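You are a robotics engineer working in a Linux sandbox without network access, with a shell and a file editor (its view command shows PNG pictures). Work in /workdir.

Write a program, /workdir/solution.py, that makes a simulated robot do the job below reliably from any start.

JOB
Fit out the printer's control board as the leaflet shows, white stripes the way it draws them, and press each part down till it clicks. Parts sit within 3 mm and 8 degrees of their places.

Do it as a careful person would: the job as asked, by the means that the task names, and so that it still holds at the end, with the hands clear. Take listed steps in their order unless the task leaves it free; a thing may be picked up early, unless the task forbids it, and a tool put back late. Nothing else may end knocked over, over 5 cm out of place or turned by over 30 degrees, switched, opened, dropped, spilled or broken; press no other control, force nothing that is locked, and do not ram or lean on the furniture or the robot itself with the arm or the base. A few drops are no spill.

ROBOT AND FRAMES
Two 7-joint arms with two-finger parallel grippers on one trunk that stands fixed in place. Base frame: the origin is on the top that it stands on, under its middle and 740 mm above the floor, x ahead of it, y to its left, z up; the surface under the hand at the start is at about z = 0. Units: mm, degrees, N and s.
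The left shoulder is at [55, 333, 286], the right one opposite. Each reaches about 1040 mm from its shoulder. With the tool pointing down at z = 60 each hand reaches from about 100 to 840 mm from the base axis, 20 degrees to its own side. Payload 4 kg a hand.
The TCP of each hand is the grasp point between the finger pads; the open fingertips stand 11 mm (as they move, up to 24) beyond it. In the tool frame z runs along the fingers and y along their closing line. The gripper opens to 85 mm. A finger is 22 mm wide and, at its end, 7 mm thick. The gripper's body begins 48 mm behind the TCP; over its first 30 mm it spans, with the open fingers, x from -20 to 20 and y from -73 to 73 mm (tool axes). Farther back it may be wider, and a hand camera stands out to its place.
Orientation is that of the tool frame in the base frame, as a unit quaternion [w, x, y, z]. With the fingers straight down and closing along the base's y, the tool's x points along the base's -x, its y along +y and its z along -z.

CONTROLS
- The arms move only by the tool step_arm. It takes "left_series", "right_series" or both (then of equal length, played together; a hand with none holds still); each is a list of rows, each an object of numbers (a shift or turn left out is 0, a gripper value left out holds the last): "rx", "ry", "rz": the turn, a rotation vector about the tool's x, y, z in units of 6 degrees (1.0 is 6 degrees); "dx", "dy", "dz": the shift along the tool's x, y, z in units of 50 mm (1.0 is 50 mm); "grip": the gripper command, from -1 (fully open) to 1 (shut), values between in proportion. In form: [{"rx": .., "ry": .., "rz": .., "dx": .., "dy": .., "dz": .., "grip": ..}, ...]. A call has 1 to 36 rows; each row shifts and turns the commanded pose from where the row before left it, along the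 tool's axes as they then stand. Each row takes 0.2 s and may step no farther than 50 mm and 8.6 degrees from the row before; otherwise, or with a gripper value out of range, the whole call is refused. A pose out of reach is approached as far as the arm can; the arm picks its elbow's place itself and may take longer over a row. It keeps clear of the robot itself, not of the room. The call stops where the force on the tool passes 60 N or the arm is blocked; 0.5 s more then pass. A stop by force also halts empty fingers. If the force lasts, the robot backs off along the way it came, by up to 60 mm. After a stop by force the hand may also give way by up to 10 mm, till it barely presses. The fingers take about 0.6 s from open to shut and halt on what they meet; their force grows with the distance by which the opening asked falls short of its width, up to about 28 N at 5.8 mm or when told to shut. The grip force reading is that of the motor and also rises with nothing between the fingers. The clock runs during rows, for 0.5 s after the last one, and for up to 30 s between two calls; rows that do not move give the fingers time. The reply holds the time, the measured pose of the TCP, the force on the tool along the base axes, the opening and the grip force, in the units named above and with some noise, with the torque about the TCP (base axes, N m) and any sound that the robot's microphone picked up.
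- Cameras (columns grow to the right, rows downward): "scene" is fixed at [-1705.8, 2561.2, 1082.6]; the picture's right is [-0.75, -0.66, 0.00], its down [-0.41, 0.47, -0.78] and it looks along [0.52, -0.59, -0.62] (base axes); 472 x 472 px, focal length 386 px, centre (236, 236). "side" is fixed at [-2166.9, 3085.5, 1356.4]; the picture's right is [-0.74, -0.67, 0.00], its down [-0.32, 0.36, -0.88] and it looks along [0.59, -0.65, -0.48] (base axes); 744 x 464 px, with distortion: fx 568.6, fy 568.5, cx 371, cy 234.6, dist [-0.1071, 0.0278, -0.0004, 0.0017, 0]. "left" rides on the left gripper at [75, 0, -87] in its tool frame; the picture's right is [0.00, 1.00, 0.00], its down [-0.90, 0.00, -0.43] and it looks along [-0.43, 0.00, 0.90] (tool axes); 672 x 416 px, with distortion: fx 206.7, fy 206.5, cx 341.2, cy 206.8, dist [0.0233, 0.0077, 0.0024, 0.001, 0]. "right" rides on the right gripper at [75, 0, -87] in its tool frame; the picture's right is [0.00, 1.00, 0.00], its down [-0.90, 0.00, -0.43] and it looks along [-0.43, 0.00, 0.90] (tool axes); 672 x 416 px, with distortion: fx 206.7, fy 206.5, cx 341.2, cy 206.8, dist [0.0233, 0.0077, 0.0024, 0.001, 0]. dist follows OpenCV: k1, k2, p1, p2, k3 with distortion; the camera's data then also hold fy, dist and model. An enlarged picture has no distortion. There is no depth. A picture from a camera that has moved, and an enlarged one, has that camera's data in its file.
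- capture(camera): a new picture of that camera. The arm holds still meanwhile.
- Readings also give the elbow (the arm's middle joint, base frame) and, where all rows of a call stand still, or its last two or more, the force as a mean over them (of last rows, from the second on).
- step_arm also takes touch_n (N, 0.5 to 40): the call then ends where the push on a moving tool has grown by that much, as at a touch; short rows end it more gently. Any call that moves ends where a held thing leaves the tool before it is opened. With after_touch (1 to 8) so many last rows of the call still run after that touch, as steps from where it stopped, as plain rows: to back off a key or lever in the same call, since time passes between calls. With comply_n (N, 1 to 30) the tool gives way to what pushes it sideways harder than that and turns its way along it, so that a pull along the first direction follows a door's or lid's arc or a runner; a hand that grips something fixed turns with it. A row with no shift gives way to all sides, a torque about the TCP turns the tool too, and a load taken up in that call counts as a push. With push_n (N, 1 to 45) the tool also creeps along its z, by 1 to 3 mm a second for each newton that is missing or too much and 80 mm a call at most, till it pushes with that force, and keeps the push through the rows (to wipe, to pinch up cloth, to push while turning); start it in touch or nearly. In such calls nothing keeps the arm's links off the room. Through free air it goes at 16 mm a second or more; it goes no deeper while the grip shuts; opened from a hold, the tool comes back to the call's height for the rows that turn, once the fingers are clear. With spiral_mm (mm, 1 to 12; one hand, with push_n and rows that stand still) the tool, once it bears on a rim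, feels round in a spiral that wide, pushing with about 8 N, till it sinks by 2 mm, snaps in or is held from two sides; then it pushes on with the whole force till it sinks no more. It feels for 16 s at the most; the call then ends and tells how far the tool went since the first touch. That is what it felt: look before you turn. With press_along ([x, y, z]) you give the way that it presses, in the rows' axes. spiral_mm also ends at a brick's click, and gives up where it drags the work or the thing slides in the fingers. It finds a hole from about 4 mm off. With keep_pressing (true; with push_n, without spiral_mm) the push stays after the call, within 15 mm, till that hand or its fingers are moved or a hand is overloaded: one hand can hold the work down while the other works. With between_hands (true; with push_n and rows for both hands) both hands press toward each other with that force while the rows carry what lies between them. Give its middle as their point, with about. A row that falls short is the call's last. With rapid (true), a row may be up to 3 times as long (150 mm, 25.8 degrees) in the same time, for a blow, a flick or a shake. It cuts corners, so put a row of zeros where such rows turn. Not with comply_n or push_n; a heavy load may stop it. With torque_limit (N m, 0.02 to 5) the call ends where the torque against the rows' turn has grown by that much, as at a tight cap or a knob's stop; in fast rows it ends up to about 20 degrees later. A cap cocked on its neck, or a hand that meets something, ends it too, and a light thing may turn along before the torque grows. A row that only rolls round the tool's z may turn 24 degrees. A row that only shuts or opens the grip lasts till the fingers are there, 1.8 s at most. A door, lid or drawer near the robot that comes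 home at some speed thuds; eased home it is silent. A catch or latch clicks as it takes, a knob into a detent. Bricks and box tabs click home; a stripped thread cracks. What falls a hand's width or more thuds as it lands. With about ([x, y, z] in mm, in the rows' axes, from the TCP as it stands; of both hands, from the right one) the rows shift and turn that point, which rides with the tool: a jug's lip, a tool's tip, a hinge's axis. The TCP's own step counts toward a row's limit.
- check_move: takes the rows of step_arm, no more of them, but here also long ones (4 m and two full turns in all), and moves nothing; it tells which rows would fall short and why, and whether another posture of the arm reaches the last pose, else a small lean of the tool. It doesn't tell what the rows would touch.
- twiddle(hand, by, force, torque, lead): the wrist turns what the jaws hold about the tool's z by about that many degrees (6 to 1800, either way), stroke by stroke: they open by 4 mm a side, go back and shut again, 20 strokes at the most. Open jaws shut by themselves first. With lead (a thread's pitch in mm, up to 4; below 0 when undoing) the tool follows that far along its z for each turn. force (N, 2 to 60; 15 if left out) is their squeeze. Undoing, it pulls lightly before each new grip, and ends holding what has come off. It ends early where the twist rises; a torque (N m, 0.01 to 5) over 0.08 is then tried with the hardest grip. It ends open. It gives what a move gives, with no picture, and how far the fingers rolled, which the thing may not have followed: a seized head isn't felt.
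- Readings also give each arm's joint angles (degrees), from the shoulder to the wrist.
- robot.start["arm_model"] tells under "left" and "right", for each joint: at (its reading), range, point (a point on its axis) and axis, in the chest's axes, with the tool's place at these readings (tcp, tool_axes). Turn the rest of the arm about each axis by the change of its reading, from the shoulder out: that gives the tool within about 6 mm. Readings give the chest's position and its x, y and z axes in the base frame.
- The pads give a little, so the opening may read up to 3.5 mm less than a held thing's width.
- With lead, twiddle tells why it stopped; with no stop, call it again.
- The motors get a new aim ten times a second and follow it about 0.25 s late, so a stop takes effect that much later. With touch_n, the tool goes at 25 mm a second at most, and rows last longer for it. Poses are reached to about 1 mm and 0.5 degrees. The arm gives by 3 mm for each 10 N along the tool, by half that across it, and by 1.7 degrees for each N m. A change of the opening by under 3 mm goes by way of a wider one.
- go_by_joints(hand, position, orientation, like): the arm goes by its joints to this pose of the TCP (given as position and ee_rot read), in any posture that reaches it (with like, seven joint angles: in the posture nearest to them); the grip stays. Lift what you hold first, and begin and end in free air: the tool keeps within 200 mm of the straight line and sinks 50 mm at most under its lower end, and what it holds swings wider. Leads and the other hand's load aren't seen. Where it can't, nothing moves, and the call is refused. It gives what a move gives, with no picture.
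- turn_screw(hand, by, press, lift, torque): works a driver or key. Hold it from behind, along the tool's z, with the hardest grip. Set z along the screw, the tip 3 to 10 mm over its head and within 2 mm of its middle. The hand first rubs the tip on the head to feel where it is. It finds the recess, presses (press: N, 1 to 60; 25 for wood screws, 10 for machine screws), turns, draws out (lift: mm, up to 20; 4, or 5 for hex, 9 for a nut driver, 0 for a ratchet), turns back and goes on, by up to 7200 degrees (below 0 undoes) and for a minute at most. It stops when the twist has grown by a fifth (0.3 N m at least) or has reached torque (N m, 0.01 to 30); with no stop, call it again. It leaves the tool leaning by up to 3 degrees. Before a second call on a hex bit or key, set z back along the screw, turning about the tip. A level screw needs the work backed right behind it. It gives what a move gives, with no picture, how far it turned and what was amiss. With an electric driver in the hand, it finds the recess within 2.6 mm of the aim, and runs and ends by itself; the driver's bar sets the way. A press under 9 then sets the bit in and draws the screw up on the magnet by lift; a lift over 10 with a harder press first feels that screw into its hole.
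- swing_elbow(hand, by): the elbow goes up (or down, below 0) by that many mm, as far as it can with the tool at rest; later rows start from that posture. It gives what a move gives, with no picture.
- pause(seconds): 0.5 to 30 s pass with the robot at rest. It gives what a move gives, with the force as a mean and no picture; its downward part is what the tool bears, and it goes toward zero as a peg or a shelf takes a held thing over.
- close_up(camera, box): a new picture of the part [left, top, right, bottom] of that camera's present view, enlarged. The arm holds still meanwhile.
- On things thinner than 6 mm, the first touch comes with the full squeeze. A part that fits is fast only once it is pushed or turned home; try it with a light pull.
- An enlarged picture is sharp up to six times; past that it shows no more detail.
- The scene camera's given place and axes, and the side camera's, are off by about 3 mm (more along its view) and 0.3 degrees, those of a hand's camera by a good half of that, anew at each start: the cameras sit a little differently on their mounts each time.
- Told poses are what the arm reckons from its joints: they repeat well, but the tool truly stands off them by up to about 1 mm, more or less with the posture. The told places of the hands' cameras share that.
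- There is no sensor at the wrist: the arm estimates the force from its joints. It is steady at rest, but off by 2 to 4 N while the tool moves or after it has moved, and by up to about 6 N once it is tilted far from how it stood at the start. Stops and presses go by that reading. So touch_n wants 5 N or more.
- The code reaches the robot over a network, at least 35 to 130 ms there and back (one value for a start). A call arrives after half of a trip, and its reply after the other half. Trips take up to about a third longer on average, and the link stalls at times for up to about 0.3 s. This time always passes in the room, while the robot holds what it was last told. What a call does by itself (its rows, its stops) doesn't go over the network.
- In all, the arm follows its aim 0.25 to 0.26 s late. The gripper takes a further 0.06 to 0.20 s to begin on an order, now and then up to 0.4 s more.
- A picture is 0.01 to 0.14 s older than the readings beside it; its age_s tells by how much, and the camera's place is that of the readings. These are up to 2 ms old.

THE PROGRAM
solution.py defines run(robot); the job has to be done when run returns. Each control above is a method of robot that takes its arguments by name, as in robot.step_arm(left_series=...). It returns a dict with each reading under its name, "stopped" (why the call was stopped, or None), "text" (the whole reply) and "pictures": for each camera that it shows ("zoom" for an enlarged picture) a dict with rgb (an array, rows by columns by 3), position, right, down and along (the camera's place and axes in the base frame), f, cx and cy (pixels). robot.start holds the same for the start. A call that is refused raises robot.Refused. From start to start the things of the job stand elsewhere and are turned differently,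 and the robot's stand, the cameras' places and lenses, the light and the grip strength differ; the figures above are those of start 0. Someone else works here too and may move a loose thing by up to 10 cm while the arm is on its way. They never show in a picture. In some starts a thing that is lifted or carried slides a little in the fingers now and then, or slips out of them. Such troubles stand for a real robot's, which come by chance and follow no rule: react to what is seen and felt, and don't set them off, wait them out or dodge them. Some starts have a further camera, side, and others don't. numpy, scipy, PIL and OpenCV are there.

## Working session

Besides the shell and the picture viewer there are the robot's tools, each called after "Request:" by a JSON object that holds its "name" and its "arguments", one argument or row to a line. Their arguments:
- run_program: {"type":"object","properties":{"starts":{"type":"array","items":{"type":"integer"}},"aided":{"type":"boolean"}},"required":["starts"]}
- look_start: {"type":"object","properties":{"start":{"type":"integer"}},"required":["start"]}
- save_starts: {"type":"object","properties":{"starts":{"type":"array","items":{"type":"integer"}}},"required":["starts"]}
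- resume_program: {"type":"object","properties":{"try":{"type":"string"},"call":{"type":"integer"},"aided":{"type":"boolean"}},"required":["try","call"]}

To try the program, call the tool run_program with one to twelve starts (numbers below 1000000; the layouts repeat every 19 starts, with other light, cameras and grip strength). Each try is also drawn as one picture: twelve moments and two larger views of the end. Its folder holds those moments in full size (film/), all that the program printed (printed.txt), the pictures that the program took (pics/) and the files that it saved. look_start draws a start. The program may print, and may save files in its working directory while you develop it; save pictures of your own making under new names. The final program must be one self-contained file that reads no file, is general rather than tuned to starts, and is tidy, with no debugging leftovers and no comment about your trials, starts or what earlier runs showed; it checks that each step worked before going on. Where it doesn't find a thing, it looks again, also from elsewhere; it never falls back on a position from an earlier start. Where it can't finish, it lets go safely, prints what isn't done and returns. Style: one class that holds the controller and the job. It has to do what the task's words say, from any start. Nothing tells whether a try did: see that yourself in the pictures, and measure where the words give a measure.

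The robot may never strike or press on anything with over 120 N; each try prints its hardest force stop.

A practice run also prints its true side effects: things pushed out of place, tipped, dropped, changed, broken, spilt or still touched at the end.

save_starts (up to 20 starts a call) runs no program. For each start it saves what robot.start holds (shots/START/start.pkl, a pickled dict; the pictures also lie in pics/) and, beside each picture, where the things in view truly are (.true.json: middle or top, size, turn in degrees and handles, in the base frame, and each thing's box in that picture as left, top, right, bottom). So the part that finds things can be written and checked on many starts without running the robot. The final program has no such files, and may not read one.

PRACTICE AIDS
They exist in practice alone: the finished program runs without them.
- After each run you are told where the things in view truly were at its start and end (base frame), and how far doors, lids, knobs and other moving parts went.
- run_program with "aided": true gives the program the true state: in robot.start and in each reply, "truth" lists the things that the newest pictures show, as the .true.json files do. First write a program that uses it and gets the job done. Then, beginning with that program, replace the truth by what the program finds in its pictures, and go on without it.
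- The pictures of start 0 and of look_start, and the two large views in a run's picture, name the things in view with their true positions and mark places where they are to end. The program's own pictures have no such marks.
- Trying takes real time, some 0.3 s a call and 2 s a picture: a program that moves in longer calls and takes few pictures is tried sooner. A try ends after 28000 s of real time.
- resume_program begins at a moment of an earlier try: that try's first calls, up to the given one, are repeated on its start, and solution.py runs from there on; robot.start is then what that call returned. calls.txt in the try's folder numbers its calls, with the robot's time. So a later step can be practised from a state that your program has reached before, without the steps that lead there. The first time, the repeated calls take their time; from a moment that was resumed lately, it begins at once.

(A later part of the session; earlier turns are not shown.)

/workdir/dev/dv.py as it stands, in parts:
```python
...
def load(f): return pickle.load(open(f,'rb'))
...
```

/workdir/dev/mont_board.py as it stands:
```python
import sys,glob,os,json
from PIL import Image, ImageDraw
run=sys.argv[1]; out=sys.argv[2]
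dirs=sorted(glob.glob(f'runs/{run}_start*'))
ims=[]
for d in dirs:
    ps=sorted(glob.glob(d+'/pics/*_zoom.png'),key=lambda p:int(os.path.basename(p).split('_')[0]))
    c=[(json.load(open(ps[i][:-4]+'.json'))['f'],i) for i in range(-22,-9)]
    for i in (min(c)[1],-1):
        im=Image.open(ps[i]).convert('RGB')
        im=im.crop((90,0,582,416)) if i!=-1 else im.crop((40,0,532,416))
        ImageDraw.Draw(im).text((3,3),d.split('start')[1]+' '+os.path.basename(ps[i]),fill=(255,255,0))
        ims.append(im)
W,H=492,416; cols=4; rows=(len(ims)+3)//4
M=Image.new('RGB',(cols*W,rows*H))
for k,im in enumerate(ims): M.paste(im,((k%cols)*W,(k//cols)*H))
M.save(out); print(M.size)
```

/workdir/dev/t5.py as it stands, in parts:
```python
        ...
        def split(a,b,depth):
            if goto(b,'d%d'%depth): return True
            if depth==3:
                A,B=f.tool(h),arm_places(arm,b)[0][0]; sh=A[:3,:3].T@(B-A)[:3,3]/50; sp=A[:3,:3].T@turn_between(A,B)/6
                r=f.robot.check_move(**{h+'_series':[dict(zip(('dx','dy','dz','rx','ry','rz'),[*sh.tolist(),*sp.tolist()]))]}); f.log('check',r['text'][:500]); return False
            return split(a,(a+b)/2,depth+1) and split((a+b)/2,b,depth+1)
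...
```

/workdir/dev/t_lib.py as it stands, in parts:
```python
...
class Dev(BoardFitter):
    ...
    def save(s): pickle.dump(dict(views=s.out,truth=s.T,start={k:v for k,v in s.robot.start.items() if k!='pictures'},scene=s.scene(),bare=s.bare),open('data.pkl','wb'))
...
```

View /tmp/m1.png

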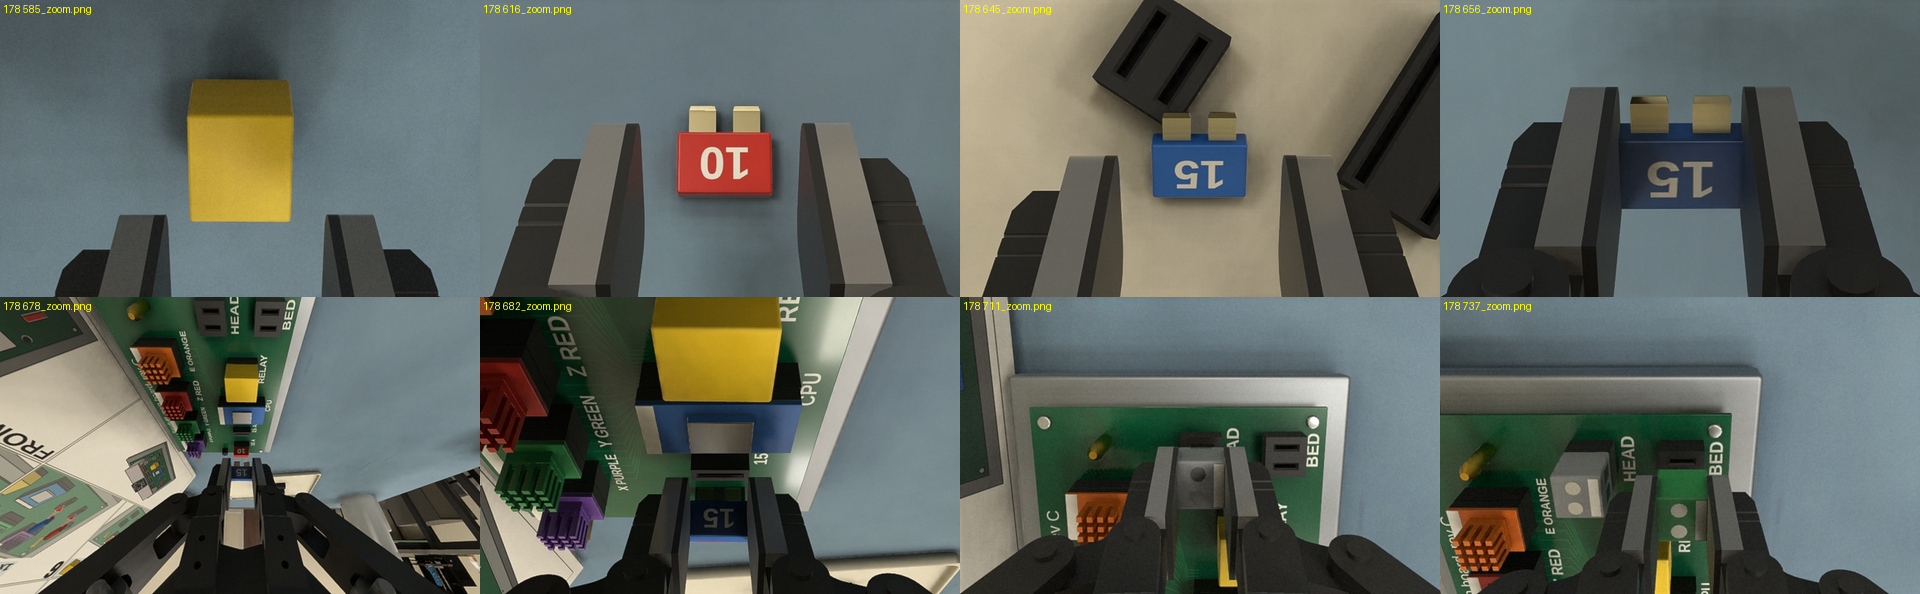

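Request:
{"name": "run_program", "arguments": {
  "starts": [172,182,183,184,185,186,187,188]
}}

```text
start 172: the program ran to its end; ended at 1004 s after 558 calls; force stops 0; side effects: none; picture: runs/033_start172/film.png
truly, at the start (base frame, mm): control board middle [464.0, 18.0, 21.0], turned -89.0 degrees; red motor driver middle [325.0, 87.0, 7.0], turned -67.0 degrees; orange motor driver middle [299.0, 137.0, 7.0], turned 142.0 degrees; processor module middle [287.0, 11.0, 7.0], turned -97.0 degrees; bed relay middle [571.0, -283.0, 12.0], turned -172.0 degrees; red fuse middle [337.0, -10.0, 3.0], turned 27.0 degrees; green terminal plug middle [244.0, -243.0, 8.0], turned -11.0 degrees; grey terminal plug middle [244.0, -179.0, 8.0], turned 85.0 degrees; purple heat sink middle [651.0, 267.0, 7.0], turned 25.0 degrees; green heat sink middle [233.0, 239.0, 7.0], turned -146.0 degrees; red heat sink middle [271.0, 93.0, 7.0], turned -22.0 degrees; orange heat sink middle [333.0, 453.0, 7.0], turned -30.0 degrees; fan bridge middle [573.0, 422.0, 24.0], turned -127.0 degrees; board leaflet middle [632.0, 21.0, 133.0], turned -89.0 degrees; right module tray middle [391.0, -184.0, 7.0], turned -93.0 degrees; left module tray middle [368.0, 300.0, 7.0], turned -90.0 degrees
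truly, at the end (base frame, mm): control board middle [464.0, 18.0, 21.0], turned -89.0 degrees; green motor driver middle [494.0, 34.0, 32.0], turned -89.0 degrees; red motor driver middle [494.0, 2.0, 32.0], turned -89.0 degrees; orange motor driver middle [495.0, -30.0, 32.0], turned -89.0 degrees; processor module middle [438.0, 17.0, 32.0], turned -89.0 degrees; bed relay middle [438.0, -18.0, 37.0], turned 91.0 degrees; blue fuse middle [437.0, 51.0, 34.0], turned 91.0 degrees; red fuse middle [437.0, 79.0, 34.0], turned 91.0 degrees; green terminal plug middle [424.0, -53.0, 37.0], turned -89.0 degrees; grey terminal plug middle [457.0, -52.0, 37.0], turned -89.0 degrees; purple heat sink middle [491.0, 66.0, 44.0], turned 91.0 degrees; green heat sink middle [492.0, 34.0, 44.0], turned -89.0 degrees; red heat sink middle [492.0, 2.0, 44.0], turned -89.0 degrees; orange heat sink middle [493.0, -30.0, 44.0], turned -179.0 degrees; fan bridge middle [494.0, 18.0, 46.0], turned -89.0 degrees
All parts are fitted and have clicked.

start 182: the program ran to its end; ended at 988 s after 554 calls; force stops 0; side effects: none; picture: runs/033_start182/film.png
truly, at the start (base frame, mm): control board middle [458.0, 150.0, 21.0], turned -90.0 degrees; purple motor driver middle [238.0, 76.0, 7.0], turned 112.0 degrees; green motor driver middle [174.0, 390.0, 7.0], turned -98.0 degrees; red motor driver middle [205.0, 187.0, 7.0], turned 27.0 degrees; orange motor driver middle [305.0, 284.0, 7.0], turned 31.0 degrees; processor module middle [327.0, -229.0, 7.0], turned -59.0 degrees; bed relay middle [307.0, 156.0, 12.0], turned 43.0 degrees; blue fuse middle [268.0, -22.0, 13.0], turned -111.0 degrees; red fuse middle [351.0, 190.0, 3.0], turned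 49.0 degrees; grey terminal plug middle [352.0, 17.0, 12.0], turned -135.0 degrees; purple heat sink middle [688.0, 467.0, 7.0], turned -111.0 degrees; green heat sink middle [448.0, 351.0, 11.0], turned -167.0 degrees; red heat sink middle [340.0, 57.0, 7.0], turned 114.0 degrees; orange heat sink middle [348.0, 239.0, 7.0], turned 149.0 degrees; fan bridge middle [602.0, 414.0, 24.0], turned 3.0 degrees; right module tray middle [368.0, -100.0, 7.0], turned -90.0 degrees
truly, at the end (base frame, mm): control board middle [458.0, 150.0, 21.0], turned -90.0 degrees; purple motor driver middle [488.0, 198.0, 32.0], turned -90.0 degrees; red motor driver middle [488.0, 134.0, 32.0], turned -90.0 degrees; orange motor driver middle [488.0, 102.0, 32.0], turned -90.0 degrees; processor module middle [432.0, 150.0, 32.0], turned -90.0 degrees; bed relay middle [431.0, 114.0, 37.0], turned 90.0 degrees; blue fuse middle [431.0, 184.0, 34.0], turned 90.0 degrees; red fuse middle [432.0, 212.0, 34.0], turned 90.0 degrees; green terminal plug middle [417.0, 80.0, 37.0], turned -90.0 degrees; grey terminal plug middle [450.0, 80.0, 37.0], turned -90.0 degrees; purple heat sink middle [486.0, 198.0, 44.0], turned 0.0 degrees; green heat sink middle [486.0, 166.0, 44.0], turned 0.0 degrees; red heat sink middle [486.0, 134.0, 44.0], turned 0.0 degrees; orange heat sink middle [486.0, 102.0, 44.0], turned 0.0 degrees; fan bridge middle [488.0, 150.0, 46.0], turned 90.0 degrees; blue lead middle [363.0, -590.0, 3.0]
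All parts are fitted and have clicked.

start 183: the program ran to its end; ended at 990 s after 575 calls; force stops 0; side effects: none; picture: runs/033_start183/film.png
truly, at the start (base frame, mm): control board middle [462.0, 136.0, 21.0], turned -91.0 degrees; purple motor driver middle [351.0, 553.0, 7.0], turned -148.0 degrees; green motor driver middle [322.0, 211.0, 7.0], turned -19.0 degrees; red motor driver middle [454.0, 330.0, 15.0], turned -168.0 degrees; orange motor driver middle [165.0, 441.0, 7.0], turned -148.0 degrees; processor module middle [430.0, -80.0, 11.0], turned -121.0 degrees; bed relay middle [194.0, 113.0, 12.0], turned 106.0 degrees; blue fuse middle [435.0, 278.0, 3.0], turned -68.0 degrees; red fuse middle [344.0, 15.0, 3.0], turned 6.0 degrees; grey terminal plug middle [339.0, 62.0, 12.0], turned 36.0 degrees; purple heat sink middle [420.0, 547.0, 7.0], turned 155.0 degrees; green heat sink middle [592.0, 392.0, 7.0], turned 64.0 degrees; red heat sink middle [392.0, 332.0, 11.0], turned -6.0 degrees; orange heat sink middle [183.0, 192.0, 7.0], turned 41.0 degrees; fan bridge middle [616.0, 517.0, 24.0], turned -89.0 degrees; board leaflet middle [631.0, 134.0, 133.0], turned -91.0 degrees
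truly, at the end (base frame, mm): control board middle [462.0, 136.0, 21.0], turned -91.0 degrees; purple motor driver middle [493.0, 184.0, 32.0], turned -91.0 degrees; green motor driver middle [493.0, 152.0, 32.0], turned -91.0 degrees; red motor driver middle [492.0, 120.0, 32.0], turned -91.0 degrees; orange motor driver middle [492.0, 88.0, 32.0], turned -91.0 degrees; processor module middle [436.0, 136.0, 32.0], turned -91.0 degrees; bed relay middle [435.0, 100.0, 37.0], turned 89.0 degrees; blue fuse middle [436.0, 170.0, 34.0], turned 89.0 degrees; red fuse middle [436.0, 198.0, 34.0], turned 89.0 degrees; green terminal plug middle [420.0, 67.0, 37.0], turned -91.0 degrees; grey terminal plug middle [453.0, 66.0, 37.0], turned -91.0 degrees; purple heat sink middle [491.0, 184.0, 44.0], turned -1.0 degrees; green heat sink middle [491.0, 152.0, 44.0], turned -91.0 degrees; red heat sink middle [490.0, 120.0, 44.0], turned 179.0 degrees; orange heat sink middle [490.0, 88.0, 44.0], turned -1.0 degrees; fan bridge middle [492.0, 136.0, 46.0], turned 89.0 degrees
All parts are fitted and have clicked.

start 184: the program ran to its end; ended at 938 s after 556 calls; force stops 0; side effects: none; picture: runs/033_start184/film.png
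truly, at the start (base frame, mm): control board middle [462.0, -64.0, 21.0], turned -91.0 degrees; purple motor driver middle [229.0, 336.0, 7.0], turned 97.0 degrees; green motor driver middle [320.0, 190.0, 11.0], turned 38.0 degrees; red motor driver middle [452.0, 146.0, 11.0], turned -20.0 degrees; orange motor driver middle [378.0, 356.0, 7.0], turned -45.0 degrees; processor module middle [226.0, -280.0, 7.0], turned -177.0 degrees; bed relay middle [218.0, -366.0, 10.0], turned 46.0 degrees; blue fuse middle [347.0, -77.0, 3.0], turned 7.0 degrees; red fuse middle [317.0, 78.0, 3.0], turned -57.0 degrees; green terminal plug middle [339.0, -145.0, 12.0], turned 169.0 degrees; grey terminal plug middle [205.0, -315.0, 12.0], turned -32.0 degrees; purple heat sink middle [274.0, -76.0, 7.0], turned -95.0 degrees; green heat sink middle [426.0, 81.0, 7.0], turned 152.0 degrees; red heat sink middle [248.0, 109.0, 7.0], turned -22.0 degrees; orange heat sink middle [381.0, 71.0, 7.0], turned 93.0 degrees; fan bridge middle [579.0, 350.0, 24.0], turned -23.0 degrees
truly, at the end (base frame, mm): control board middle [463.0, -64.0, 21.0], turned -91.0 degrees; purple motor driver middle [494.0, -16.0, 32.0], turned -91.0 degrees; green motor driver middle [493.0, -48.0, 32.0], turned -91.0 degrees; red motor driver middle [492.0, -80.0, 32.0], turned -91.0 degrees; orange motor driver middle [492.0, -112.0, 32.0], turned -91.0 degrees; processor module middle [436.0, -63.0, 33.0], turned -91.0 degrees; bed relay middle [435.0, -99.0, 37.0], turned -91.0 degrees; blue fuse middle [437.0, -29.0, 34.0], turned 89.0 degrees; red fuse middle [438.0, -1.0, 34.0], turned 89.0 degrees; green terminal plug middle [420.0, -133.0, 37.0], turned -91.0 degrees; grey terminal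 plug middle [453.0, -133.0, 37.0], turned -91.0 degrees; purple heat sink middle [492.0, -16.0, 44.0], turned 179.0 degrees; green heat sink middle [491.0, -48.0, 44.0], turned 89.0 degrees; red heat sink middle [490.0, -80.0, 44.0], turned -91.0 degrees; orange heat sink middle [490.0, -112.0, 44.0], turned -1.0 degrees; fan bridge middle [493.0, -64.0, 46.0], turned -91.0 degrees
All parts are fitted and have clicked.

start 185: the program ran to its end; ended at 1265 s after 743 calls; force stops 0; side effects: none; picture: runs/033_start185/film.png
truly, at the start (base frame, mm): control board middle [458.0, 50.0, 21.0], turned -90.0 degrees; green motor driver middle [432.0, 502.0, 7.0], turned -1.0 degrees; orange motor driver middle [333.0, 25.0, 7.0], turned 142.0 degrees; processor module middle [149.0, -214.0, 7.0], turned 165.0 degrees; bed relay middle [185.0, -325.0, 12.0], turned 18.0 degrees; blue fuse middle [392.0, -87.0, 3.0], turned 28.0 degrees; red fuse middle [314.0, -282.0, 12.0], turned 90.0 degrees; green terminal plug middle [416.0, -317.0, 12.0], turned 18.0 degrees; grey terminal plug middle [344.0, -208.0, 16.0], turned 148.0 degrees; purple heat sink middle [435.0, 209.0, 7.0], turned 72.0 degrees; green heat sink middle [239.0, -19.0, 7.0], turned 180.0 degrees; red heat sink middle [442.0, 280.0, 11.0], turned -66.0 degrees; orange heat sink middle [371.0, 380.0, 11.0], turned -153.0 degrees; fan bridge middle [532.0, 401.0, 24.0], turned -115.0 degrees; board leaflet middle [626.0, 50.0, 133.0], turned -90.0 degrees; right module tray middle [368.0, -200.0, 7.0], turned -90.0 degrees
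truly, at the end (base frame, mm): control board middle [458.0, 50.0, 21.0], turned -90.0 degrees; green motor driver middle [488.0, 66.0, 32.0], turned -90.0 degrees; orange motor driver middle [488.0, 2.0, 32.0], turned -90.0 degrees; processor module middle [432.0, 50.0, 32.0], turned -90.0 degrees; bed relay middle [432.0, 14.0, 37.0], turned -90.0 degrees; blue fuse middle [431.0, 84.0, 34.0], turned 90.0 degrees; red fuse middle [432.0, 112.0, 34.0], turned 90.0 degrees; green terminal plug middle [417.0, -20.0, 37.0], turned -90.0 degrees; grey terminal plug middle [450.0, -20.0, 36.0], turned -90.0 degrees; purple heat sink middle [486.0, 98.0, 44.0], turned 0.0 degrees; green heat sink middle [486.0, 66.0, 44.0], turned -90.0 degrees; red heat sink middle [486.0, 34.0, 44.0], turned -90.0 degrees; orange heat sink middle [486.0, 2.0, 44.0], turned 180.0 degrees; fan bridge middle [488.0, 50.0, 46.0], turned 90.0 degrees
All parts are fitted and have clicked.

start 186: the program ran to its end; ended at 1232 s after 688 calls; force stops 0; side effects: none; picture: runs/033_start186/film.png
truly, at the start (base frame, mm): control board middle [400.0, 244.0, 21.0], turned 58.0 degrees; purple motor driver middle [416.0, 419.0, 13.0], turned 36.0 degrees; green motor driver middle [238.0, 337.0, 7.0], turned -61.0 degrees; red motor driver middle [372.0, 610.0, 7.0], turned 66.0 degrees; orange motor driver middle [381.0, 693.0, 7.0], turned -11.0 degrees; processor module middle [306.0, 19.0, 13.0], turned -26.0 degrees; bed relay middle [193.0, 168.0, 12.0], turned 3.0 degrees; blue fuse middle [209.0, 261.0, 3.0], turned 165.0 degrees; red fuse middle [393.0, -26.0, 11.0], turned 35.0 degrees; green terminal plug middle [195.0, -56.0, 12.0], turned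 145.0 degrees; grey terminal plug middle [330.0, 62.0, 12.0], turned -21.0 degrees; purple heat sink middle [176.0, 354.0, 7.0], turned -55.0 degrees; green heat sink middle [352.0, 561.0, 11.0], turned 102.0 degrees; red heat sink middle [426.0, 651.0, 7.0], turned 146.0 degrees; fan bridge middle [620.0, 605.0, 24.0], turned 66.0 degrees; right module tray middle [387.0, 4.0, 7.0], turned -88.0 degrees
truly, at the end (base frame, mm): control board middle [342.0, 277.0, 21.0], turned 39.0 degrees; purple motor driver middle [286.0, 270.0, 32.0], turned 39.0 degrees; green motor driver middle [310.0, 290.0, 32.0], turned 39.0 degrees; red motor driver middle [335.0, 310.0, 32.0], turned 39.0 degrees; orange motor driver middle [360.0, 330.0, 32.0], turned 40.0 degrees; processor module middle [359.0, 256.0, 32.0], turned 40.0 degrees; bed relay middle [387.0, 279.0, 37.0], turned -141.0 degrees; blue fuse middle [333.0, 234.0, 34.0], turned -141.0 degrees; red fuse middle [311.0, 216.0, 35.0], turned -141.0 degrees; green terminal plug middle [423.0, 288.0, 36.0], turned 39.0 degrees; grey terminal plug middle [402.0, 314.0, 37.0], turned 40.0 degrees; green heat sink middle [312.0, 288.0, 44.0], turned -141.0 degrees; red heat sink middle [336.0, 309.0, 44.0], turned 130.0 degrees; fan bridge middle [323.0, 300.0, 46.0], turned 39.0 degrees
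All parts are fitted and have clicked.

start 187: the program ran to its end; ended at 1195 s after 660 calls; force stops 0; side effects: none; picture: runs/033_start187/film.png
truly, at the start (base frame, mm): control board middle [271.0, 107.0, 21.0], turned -143.0 degrees; purple motor driver middle [330.0, 474.0, 7.0], turned 29.0 degrees; orange motor driver middle [274.0, 294.0, 11.0], turned 47.0 degrees; processor module middle [176.0, -41.0, 7.0], turned 97.0 degrees; bed relay middle [253.0, -133.0, 15.0], turned -168.0 degrees; blue fuse middle [338.0, -46.0, 3.0], turned -20.0 degrees; red fuse middle [354.0, -255.0, 9.0], turned -86.0 degrees; green terminal plug middle [441.0, -6.0, 12.0], turned -138.0 degrees; grey terminal plug middle [464.0, -111.0, 8.0], turned -88.0 degrees; purple heat sink middle [572.0, 447.0, 7.0], turned 39.0 degrees; green heat sink middle [289.0, 401.0, 11.0], turned -41.0 degrees; orange heat sink middle [217.0, 352.0, 11.0], turned 29.0 degrees; fan bridge middle [486.0, 418.0, 24.0], turned -79.0 degrees; board leaflet middle [581.0, 82.0, 133.0], turned -91.0 degrees; right module tray middle [333.0, -184.0, 7.0], turned -86.0 degrees; left module tray middle [318.0, 350.0, 7.0], turned -90.0 degrees
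truly, at the end (base frame, mm): control board middle [271.0, 107.0, 21.0], turned -143.0 degrees; purple motor driver middle [328.0, 111.0, 32.0], turned -143.0 degrees; green motor driver middle [302.0, 92.0, 32.0], turned -143.0 degrees; orange motor driver middle [251.0, 54.0, 32.0], turned -143.0 degrees; processor module middle [255.0, 128.0, 32.0], turned -143.0 degrees; bed relay middle [226.0, 107.0, 37.0], turned 36.0 degrees; blue fuse middle [283.0, 148.0, 34.0], turned -144.0 degrees; green terminal plug middle [190.0, 99.0, 36.0], turned -144.0 degrees; grey terminal plug middle [210.0, 72.0, 37.0], turned -143.0 degrees; purple heat sink middle [327.0, 113.0, 44.0], turned -143.0 degrees; green heat sink middle [301.0, 94.0, 44.0], turned -143.0 degrees; orange heat sink middle [250.0, 55.0, 44.0], turned 127.0 degrees; fan bridge middle [289.0, 83.0, 46.0], turned 37.0 degrees; blue lead middle [313.0, -640.0, 3.0]; yellow lead middle [337.0, -580.0, 3.0]; red lead middle [361.0, -640.0, 3.0]
All parts are fitted and have clicked.

start 188: the program ran to its end; ended at 1156 s after 690 calls; force stops 0; side effects: none; picture: runs/033_start188/film.png
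truly, at the start (base frame, mm): control board middle [458.0, -100.0, 21.0], turned -90.0 degrees; purple motor driver middle [252.0, -185.0, 7.0], turned -86.0 degrees; green motor driver middle [440.0, 18.0, 7.0], turned -170.0 degrees; red motor driver middle [368.0, 286.0, 7.0], turned -4.0 degrees; orange motor driver middle [274.0, 97.0, 11.0], turned -114.0 degrees; processor module middle [310.0, -489.0, 7.0], turned -39.0 degrees; bed relay middle [432.0, -298.0, 16.0], turned -68.0 degrees; red fuse middle [421.0, -378.0, 7.0], turned 117.0 degrees; green terminal plug middle [416.0, -237.0, 12.0], turned -13.0 degrees; grey terminal plug middle [469.0, -287.0, 16.0], turned 156.0 degrees; purple heat sink middle [235.0, 242.0, 7.0], turned -107.0 degrees; green heat sink middle [528.0, 136.0, 7.0], turned 6.0 degrees; red heat sink middle [208.0, -149.0, 7.0], turned -97.0 degrees; orange heat sink middle [329.0, -78.0, 7.0], turned -119.0 degrees; fan bridge middle [617.0, 276.0, 24.0], turned -83.0 degrees; board leaflet middle [626.0, -100.0, 133.0], turned -90.0 degrees
truly, at the end (base frame, mm): control board middle [458.0, -100.0, 21.0], turned -90.0 degrees; purple motor driver middle [488.0, -52.0, 32.0], turned -90.0 degrees; green motor driver middle [488.0, -84.0, 32.0], turned -90.0 degrees; red motor driver middle [488.0, -116.0, 32.0], turned -90.0 degrees; orange motor driver middle [488.0, -148.0, 32.0], turned -90.0 degrees; processor module middle [431.0, -100.0, 32.0], turned -90.0 degrees; bed relay middle [431.0, -136.0, 37.0], turned -90.0 degrees; blue fuse middle [432.0, -66.0, 34.0], turned 90.0 degrees; red fuse middle [432.0, -38.0, 34.0], turned 91.0 degrees; green terminal plug middle [416.0, -170.0, 36.0], turned -90.0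 degrees; grey terminal plug middle [449.0, -170.0, 37.0], turned -90.0 degrees; purple heat sink middle [486.0, -52.0, 44.0], turned 90.0 degrees; green heat sink middle [486.0, -84.0, 44.0], turned 0.0 degrees; red heat sink middle [486.0, -116.0, 44.0], turned 0.0 degrees; orange heat sink middle [486.0, -148.0, 44.0], turned 0.0 degrees; fan bridge middle [488.0, -100.0, 46.0], turned -90.0 degrees
All parts are fitted and have clicked.
```

```bash
cd /workdir && python dev/mont_board.py 033 /tmp/m1.png; ls runs/033_start186/film; head -60 runs/033_start186/calls.txt | tr '\n' ';'; ls runs/033_start186/pics | grep png | head -50 | tr '\n' ' '
```

```text
(1968, 1664)
00_0s.png
01_58s.png
02_115s.png
03_173s.png
04_218s.png
05_305s.png
06_382s.png
07_536s.png
08_661s.png
09_930s.png
10_1097s.png
11_1232s.png
1 8.9 s step_arm;2 10.1 s step_arm;3 15.9 s go_by_joints;4 19.8 s go_by_joints;5 19.8 s close_up;6 19.9 s close_up;7 19.9 s close_up;8 20.0 s close_up;9 20.1 s close_up;10 20.1 s close_up;11 23.5 s go_by_joints;12 23.5 s close_up;13 23.6 s close_up;14 23.6 s close_up;15 23.7 s close_up;16 23.7 s close_up;17 23.8 s close_up;18 31.9 s go_by_joints;19 31.9 s close_up;20 32.0 s close_up;21 32.1 s close_up;22 32.1 s close_up;23 32.2 s close_up;24 32.3 s close_up;25 35.3 s go_by_joints;26 35.5 s close_up;27 35.5 s close_up;28 35.6 s close_up;29 35.7 s close_up;30 35.7 s close_up;31 35.8 s close_up;32 39.9 s go_by_joints;33 43.5 s go_by_joints;34 57.6 s go_by_joints;35 57.6 s close_up;36 57.7 s close_up;37 57.7 s close_up;38 57.8 s close_up;39 57.8 s close_up;40 57.9 s close_up;41 60.5 s go_by_joints;42 60.5 s close_up;43 60.6 s close_up;44 60.6 s close_up;45 60.7 s close_up;46 60.8 s close_up;47 60.8 s close_up;48 69.5 s go_by_joints;49 69.6 s close_up;50 69.7 s close_up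;51 69.7 s close_up;52 69.8 s close_up;53 69.8 s close_up;54 69.9 s close_up;55 72.8 s go_by_joints;56 72.9 s close_up;57 72.9 s close_up;58 73.0 s close_up;59 73.0 s close_up;60 73.1 s close_up;000_left.png 000_right.png 000_scene.png 000_side.png 007_zoom.png 008_zoom.png 009_zoom.png 010_zoom.png 011_zoom.png 012_zoom.png 015_zoom.png 016_zoom.png 017_zoom.png 018_zoom.png 019_zoom.png 020_zoom.png 023_zoom.png 024_zoom.png 025_zoom.png 026_zoom.png 027_zoom.png 028_zoom.png 030_zoom.png 031_zoom.png 032_zoom.png 033_zoom.png 034_zoom.png 035_zoom.png 041_zoom.png 042_zoom.png 043_zoom.png 044_zoom.png 045_zoom.png 046_zoom.png 048_zoom.png 049_zoom.png 050_zoom.png 051_zoom.png 052_zoom.png 053_zoom.png 056_zoom.png 057_zoom.png 058_zoom.png 059_zoom.png 060_zoom.png 061_zoom.png 063_zoom.png 064_zoom.png 065_zoom.png 066_zoom.png 
```

View /workdir/runs/033_start186/film.png

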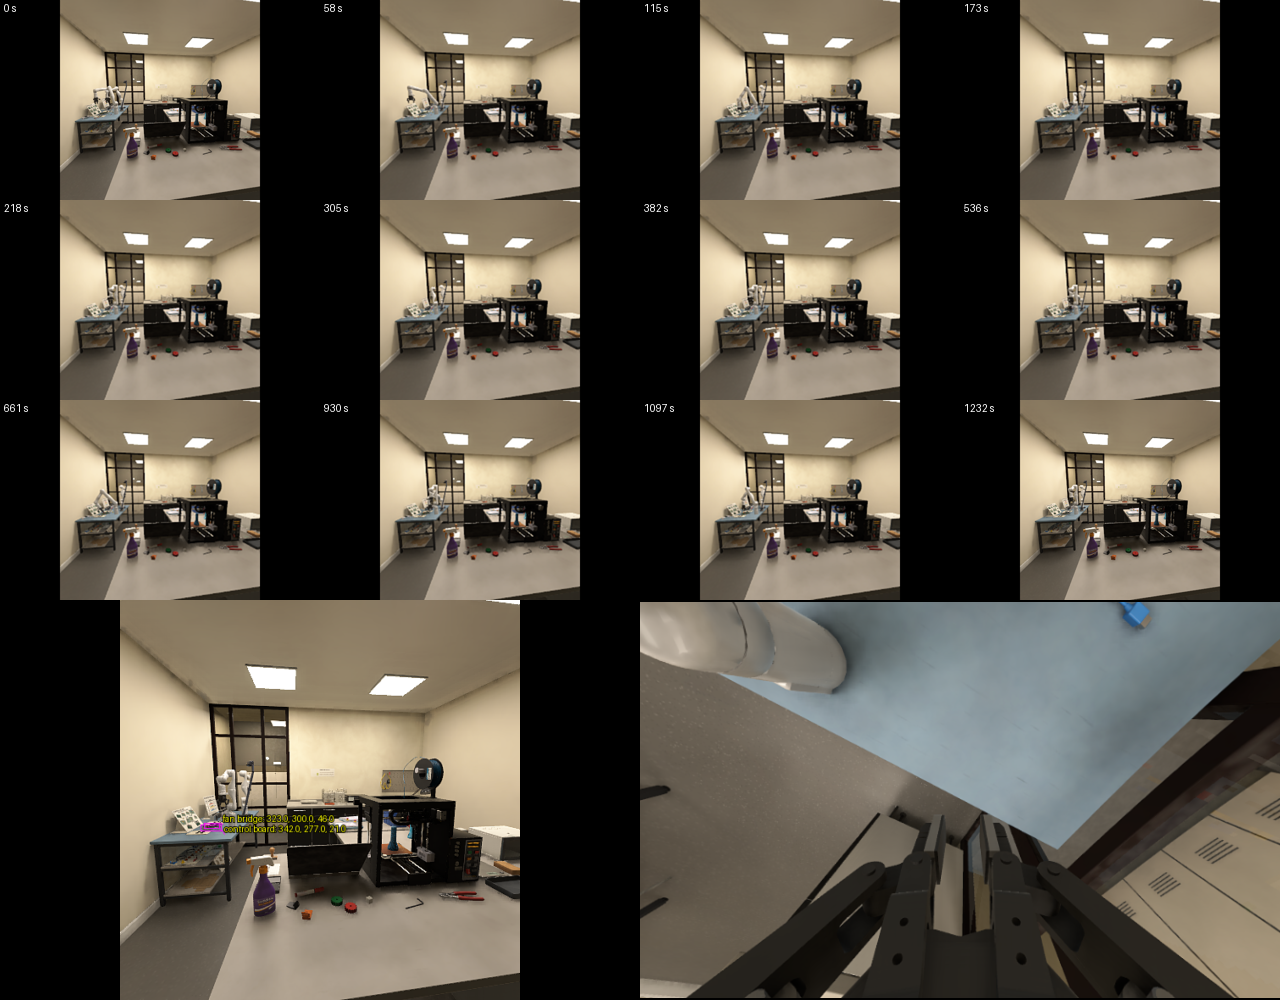

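View /tmp/m1.png

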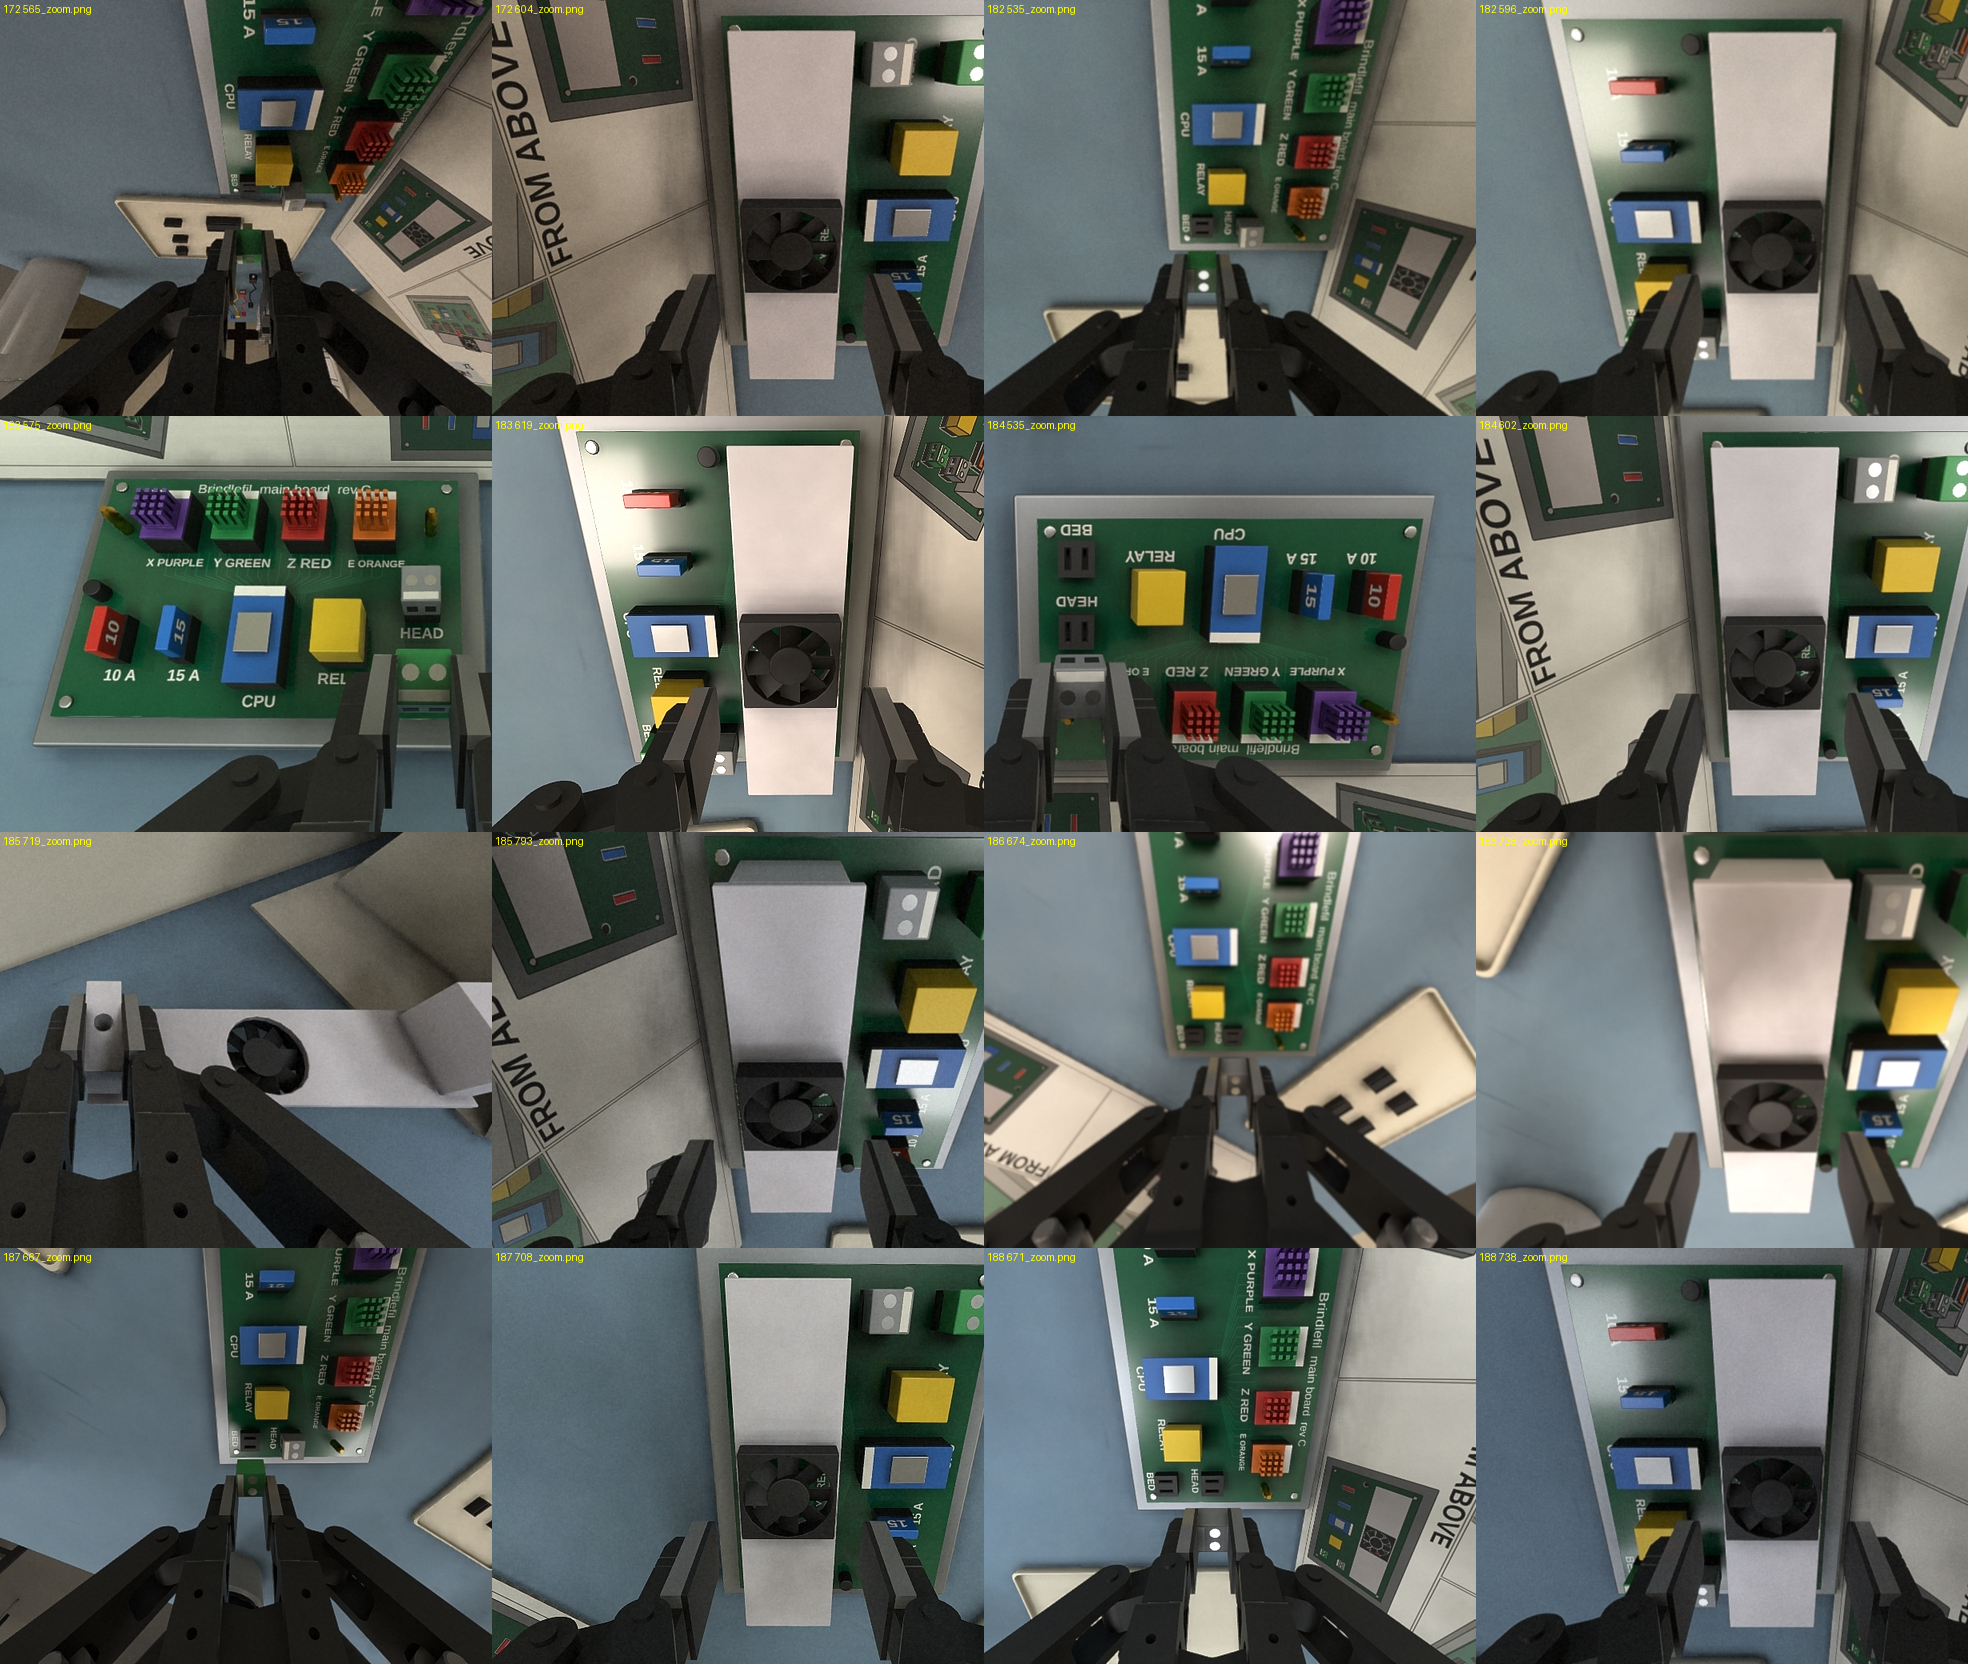

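```bash
cd /workdir && cat > dev/when_moved.py <<'EOF'
import sys,glob,os,json,numpy as np
from PIL import Image, ImageDraw
d=sys.argv[1]
poses=[((400,244),58,(255,0,0)),((342,277),39,(0,255,0))]
ps=sorted(glob.glob(d+'/pics/*_zoom.png'),key=lambda p:int(os.path.basename(p).split('_')[0]))
ims=[]
for p in ps:
    j=json.load(open(p[:-4]+'.json'))
    pos=np.array(j['position']);R=np.array([j['right'],j['down'],j['along']])
    def pr(P):
        q=R@(np.array(P)-pos); return (j['cx']+j['f']*q[0]/q[2], j['cy']+j['f']*q[1]/q[2],q[2])
    u,v,z=pr((370,260,21))
    if z<0 or not(0<u<672 and 0<v<416) or j['f']/z>3.0: continue
    im=Image.open(p).convert('RGB'); D=ImageDraw.Draw(im)
    for (c,a,col) in poses:
        a=np.radians(a); ex=np.array([np.cos(a),np.sin(a)]); ey=np.array([-ex[1],ex[0]])
        pts=[pr((*(np.array(c)+sx*85*ex+sy*57*ey),21))[:2] for sx,sy in((1,1),(1,-1),(-1,-1),(-1,1),(1,1))]
        D.line(pts,fill=col,width=2)
    D.text((3,3),os.path.basename(p)+' z=%d'%pos[2],fill=(255,255,0))
    ims.append(im.resize((448,277)))
print(len(ims)); ims=ims[int(sys.argv[2]):int(sys.argv[3])]
M=Image.new('RGB',(448*4,277*((len(ims)+3)//4)))
for k,im in enumerate(ims): M.paste(im,((k%4)*448,(k//4)*277))
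M.save('/tmp/m1.png')
EOF
python dev/when_moved.py runs/033_start186 0 16; sed -n 60,135p runs/033_start186/calls.txt | grep -v close_up | tr '\n' ';'
```

```text
38
62 96.6 s go_by_joints;64 100.7 s go_by_joints;66 105.3 s go_by_joints;68 109.6 s go_by_joints;70 115.3 s go_by_joints;72 120.9 s go_by_joints;73 122.9 s go_by_joints;74 124.7 s go_by_joints;76 129.3 s go_by_joints;78 133.3 s go_by_joints;80 137.8 s go_by_joints;82 142.1 s go_by_joints;84 148.3 s go_by_joints;86 152.4 s go_by_joints;88 157.9 s go_by_joints;90 161.6 s go_by_joints;92 166.7 s go_by_joints;94 168.8 s go_by_joints;96 172.8 s go_by_joints;98 175.9 s go_by_joints;100 178.4 s go_by_joints;101 183.5 s go_by_joints;103 186.0 s go_by_joints;104 190.9 s go_by_joints;105 193.2 s go_by_joints;107 195.3 s go_by_joints;109 198.4 s go_by_joints;110 201.2 s go_by_joints;111 206.0 s go_by_joints;113 208.6 s go_by_joints;114 211.2 s go_by_joints;115 213.8 s go_by_joints;116 218.1 s go_by_joints;117 220.2 s go_by_joints;118 222.9 s go_by_joints;120 227.3 s go_by_joints;122 230.2 s go_by_joints;124 239.1 s go_by_joints;125 241.3 s go_by_joints;126 243.5 s go_by_joints;128 251.2 s go_by_joints;129 257.9 s go_by_joints;131 260.0 s go_by_joints;133 263.3 s go_by_joints;135 266.2 s go_by_joints;
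```

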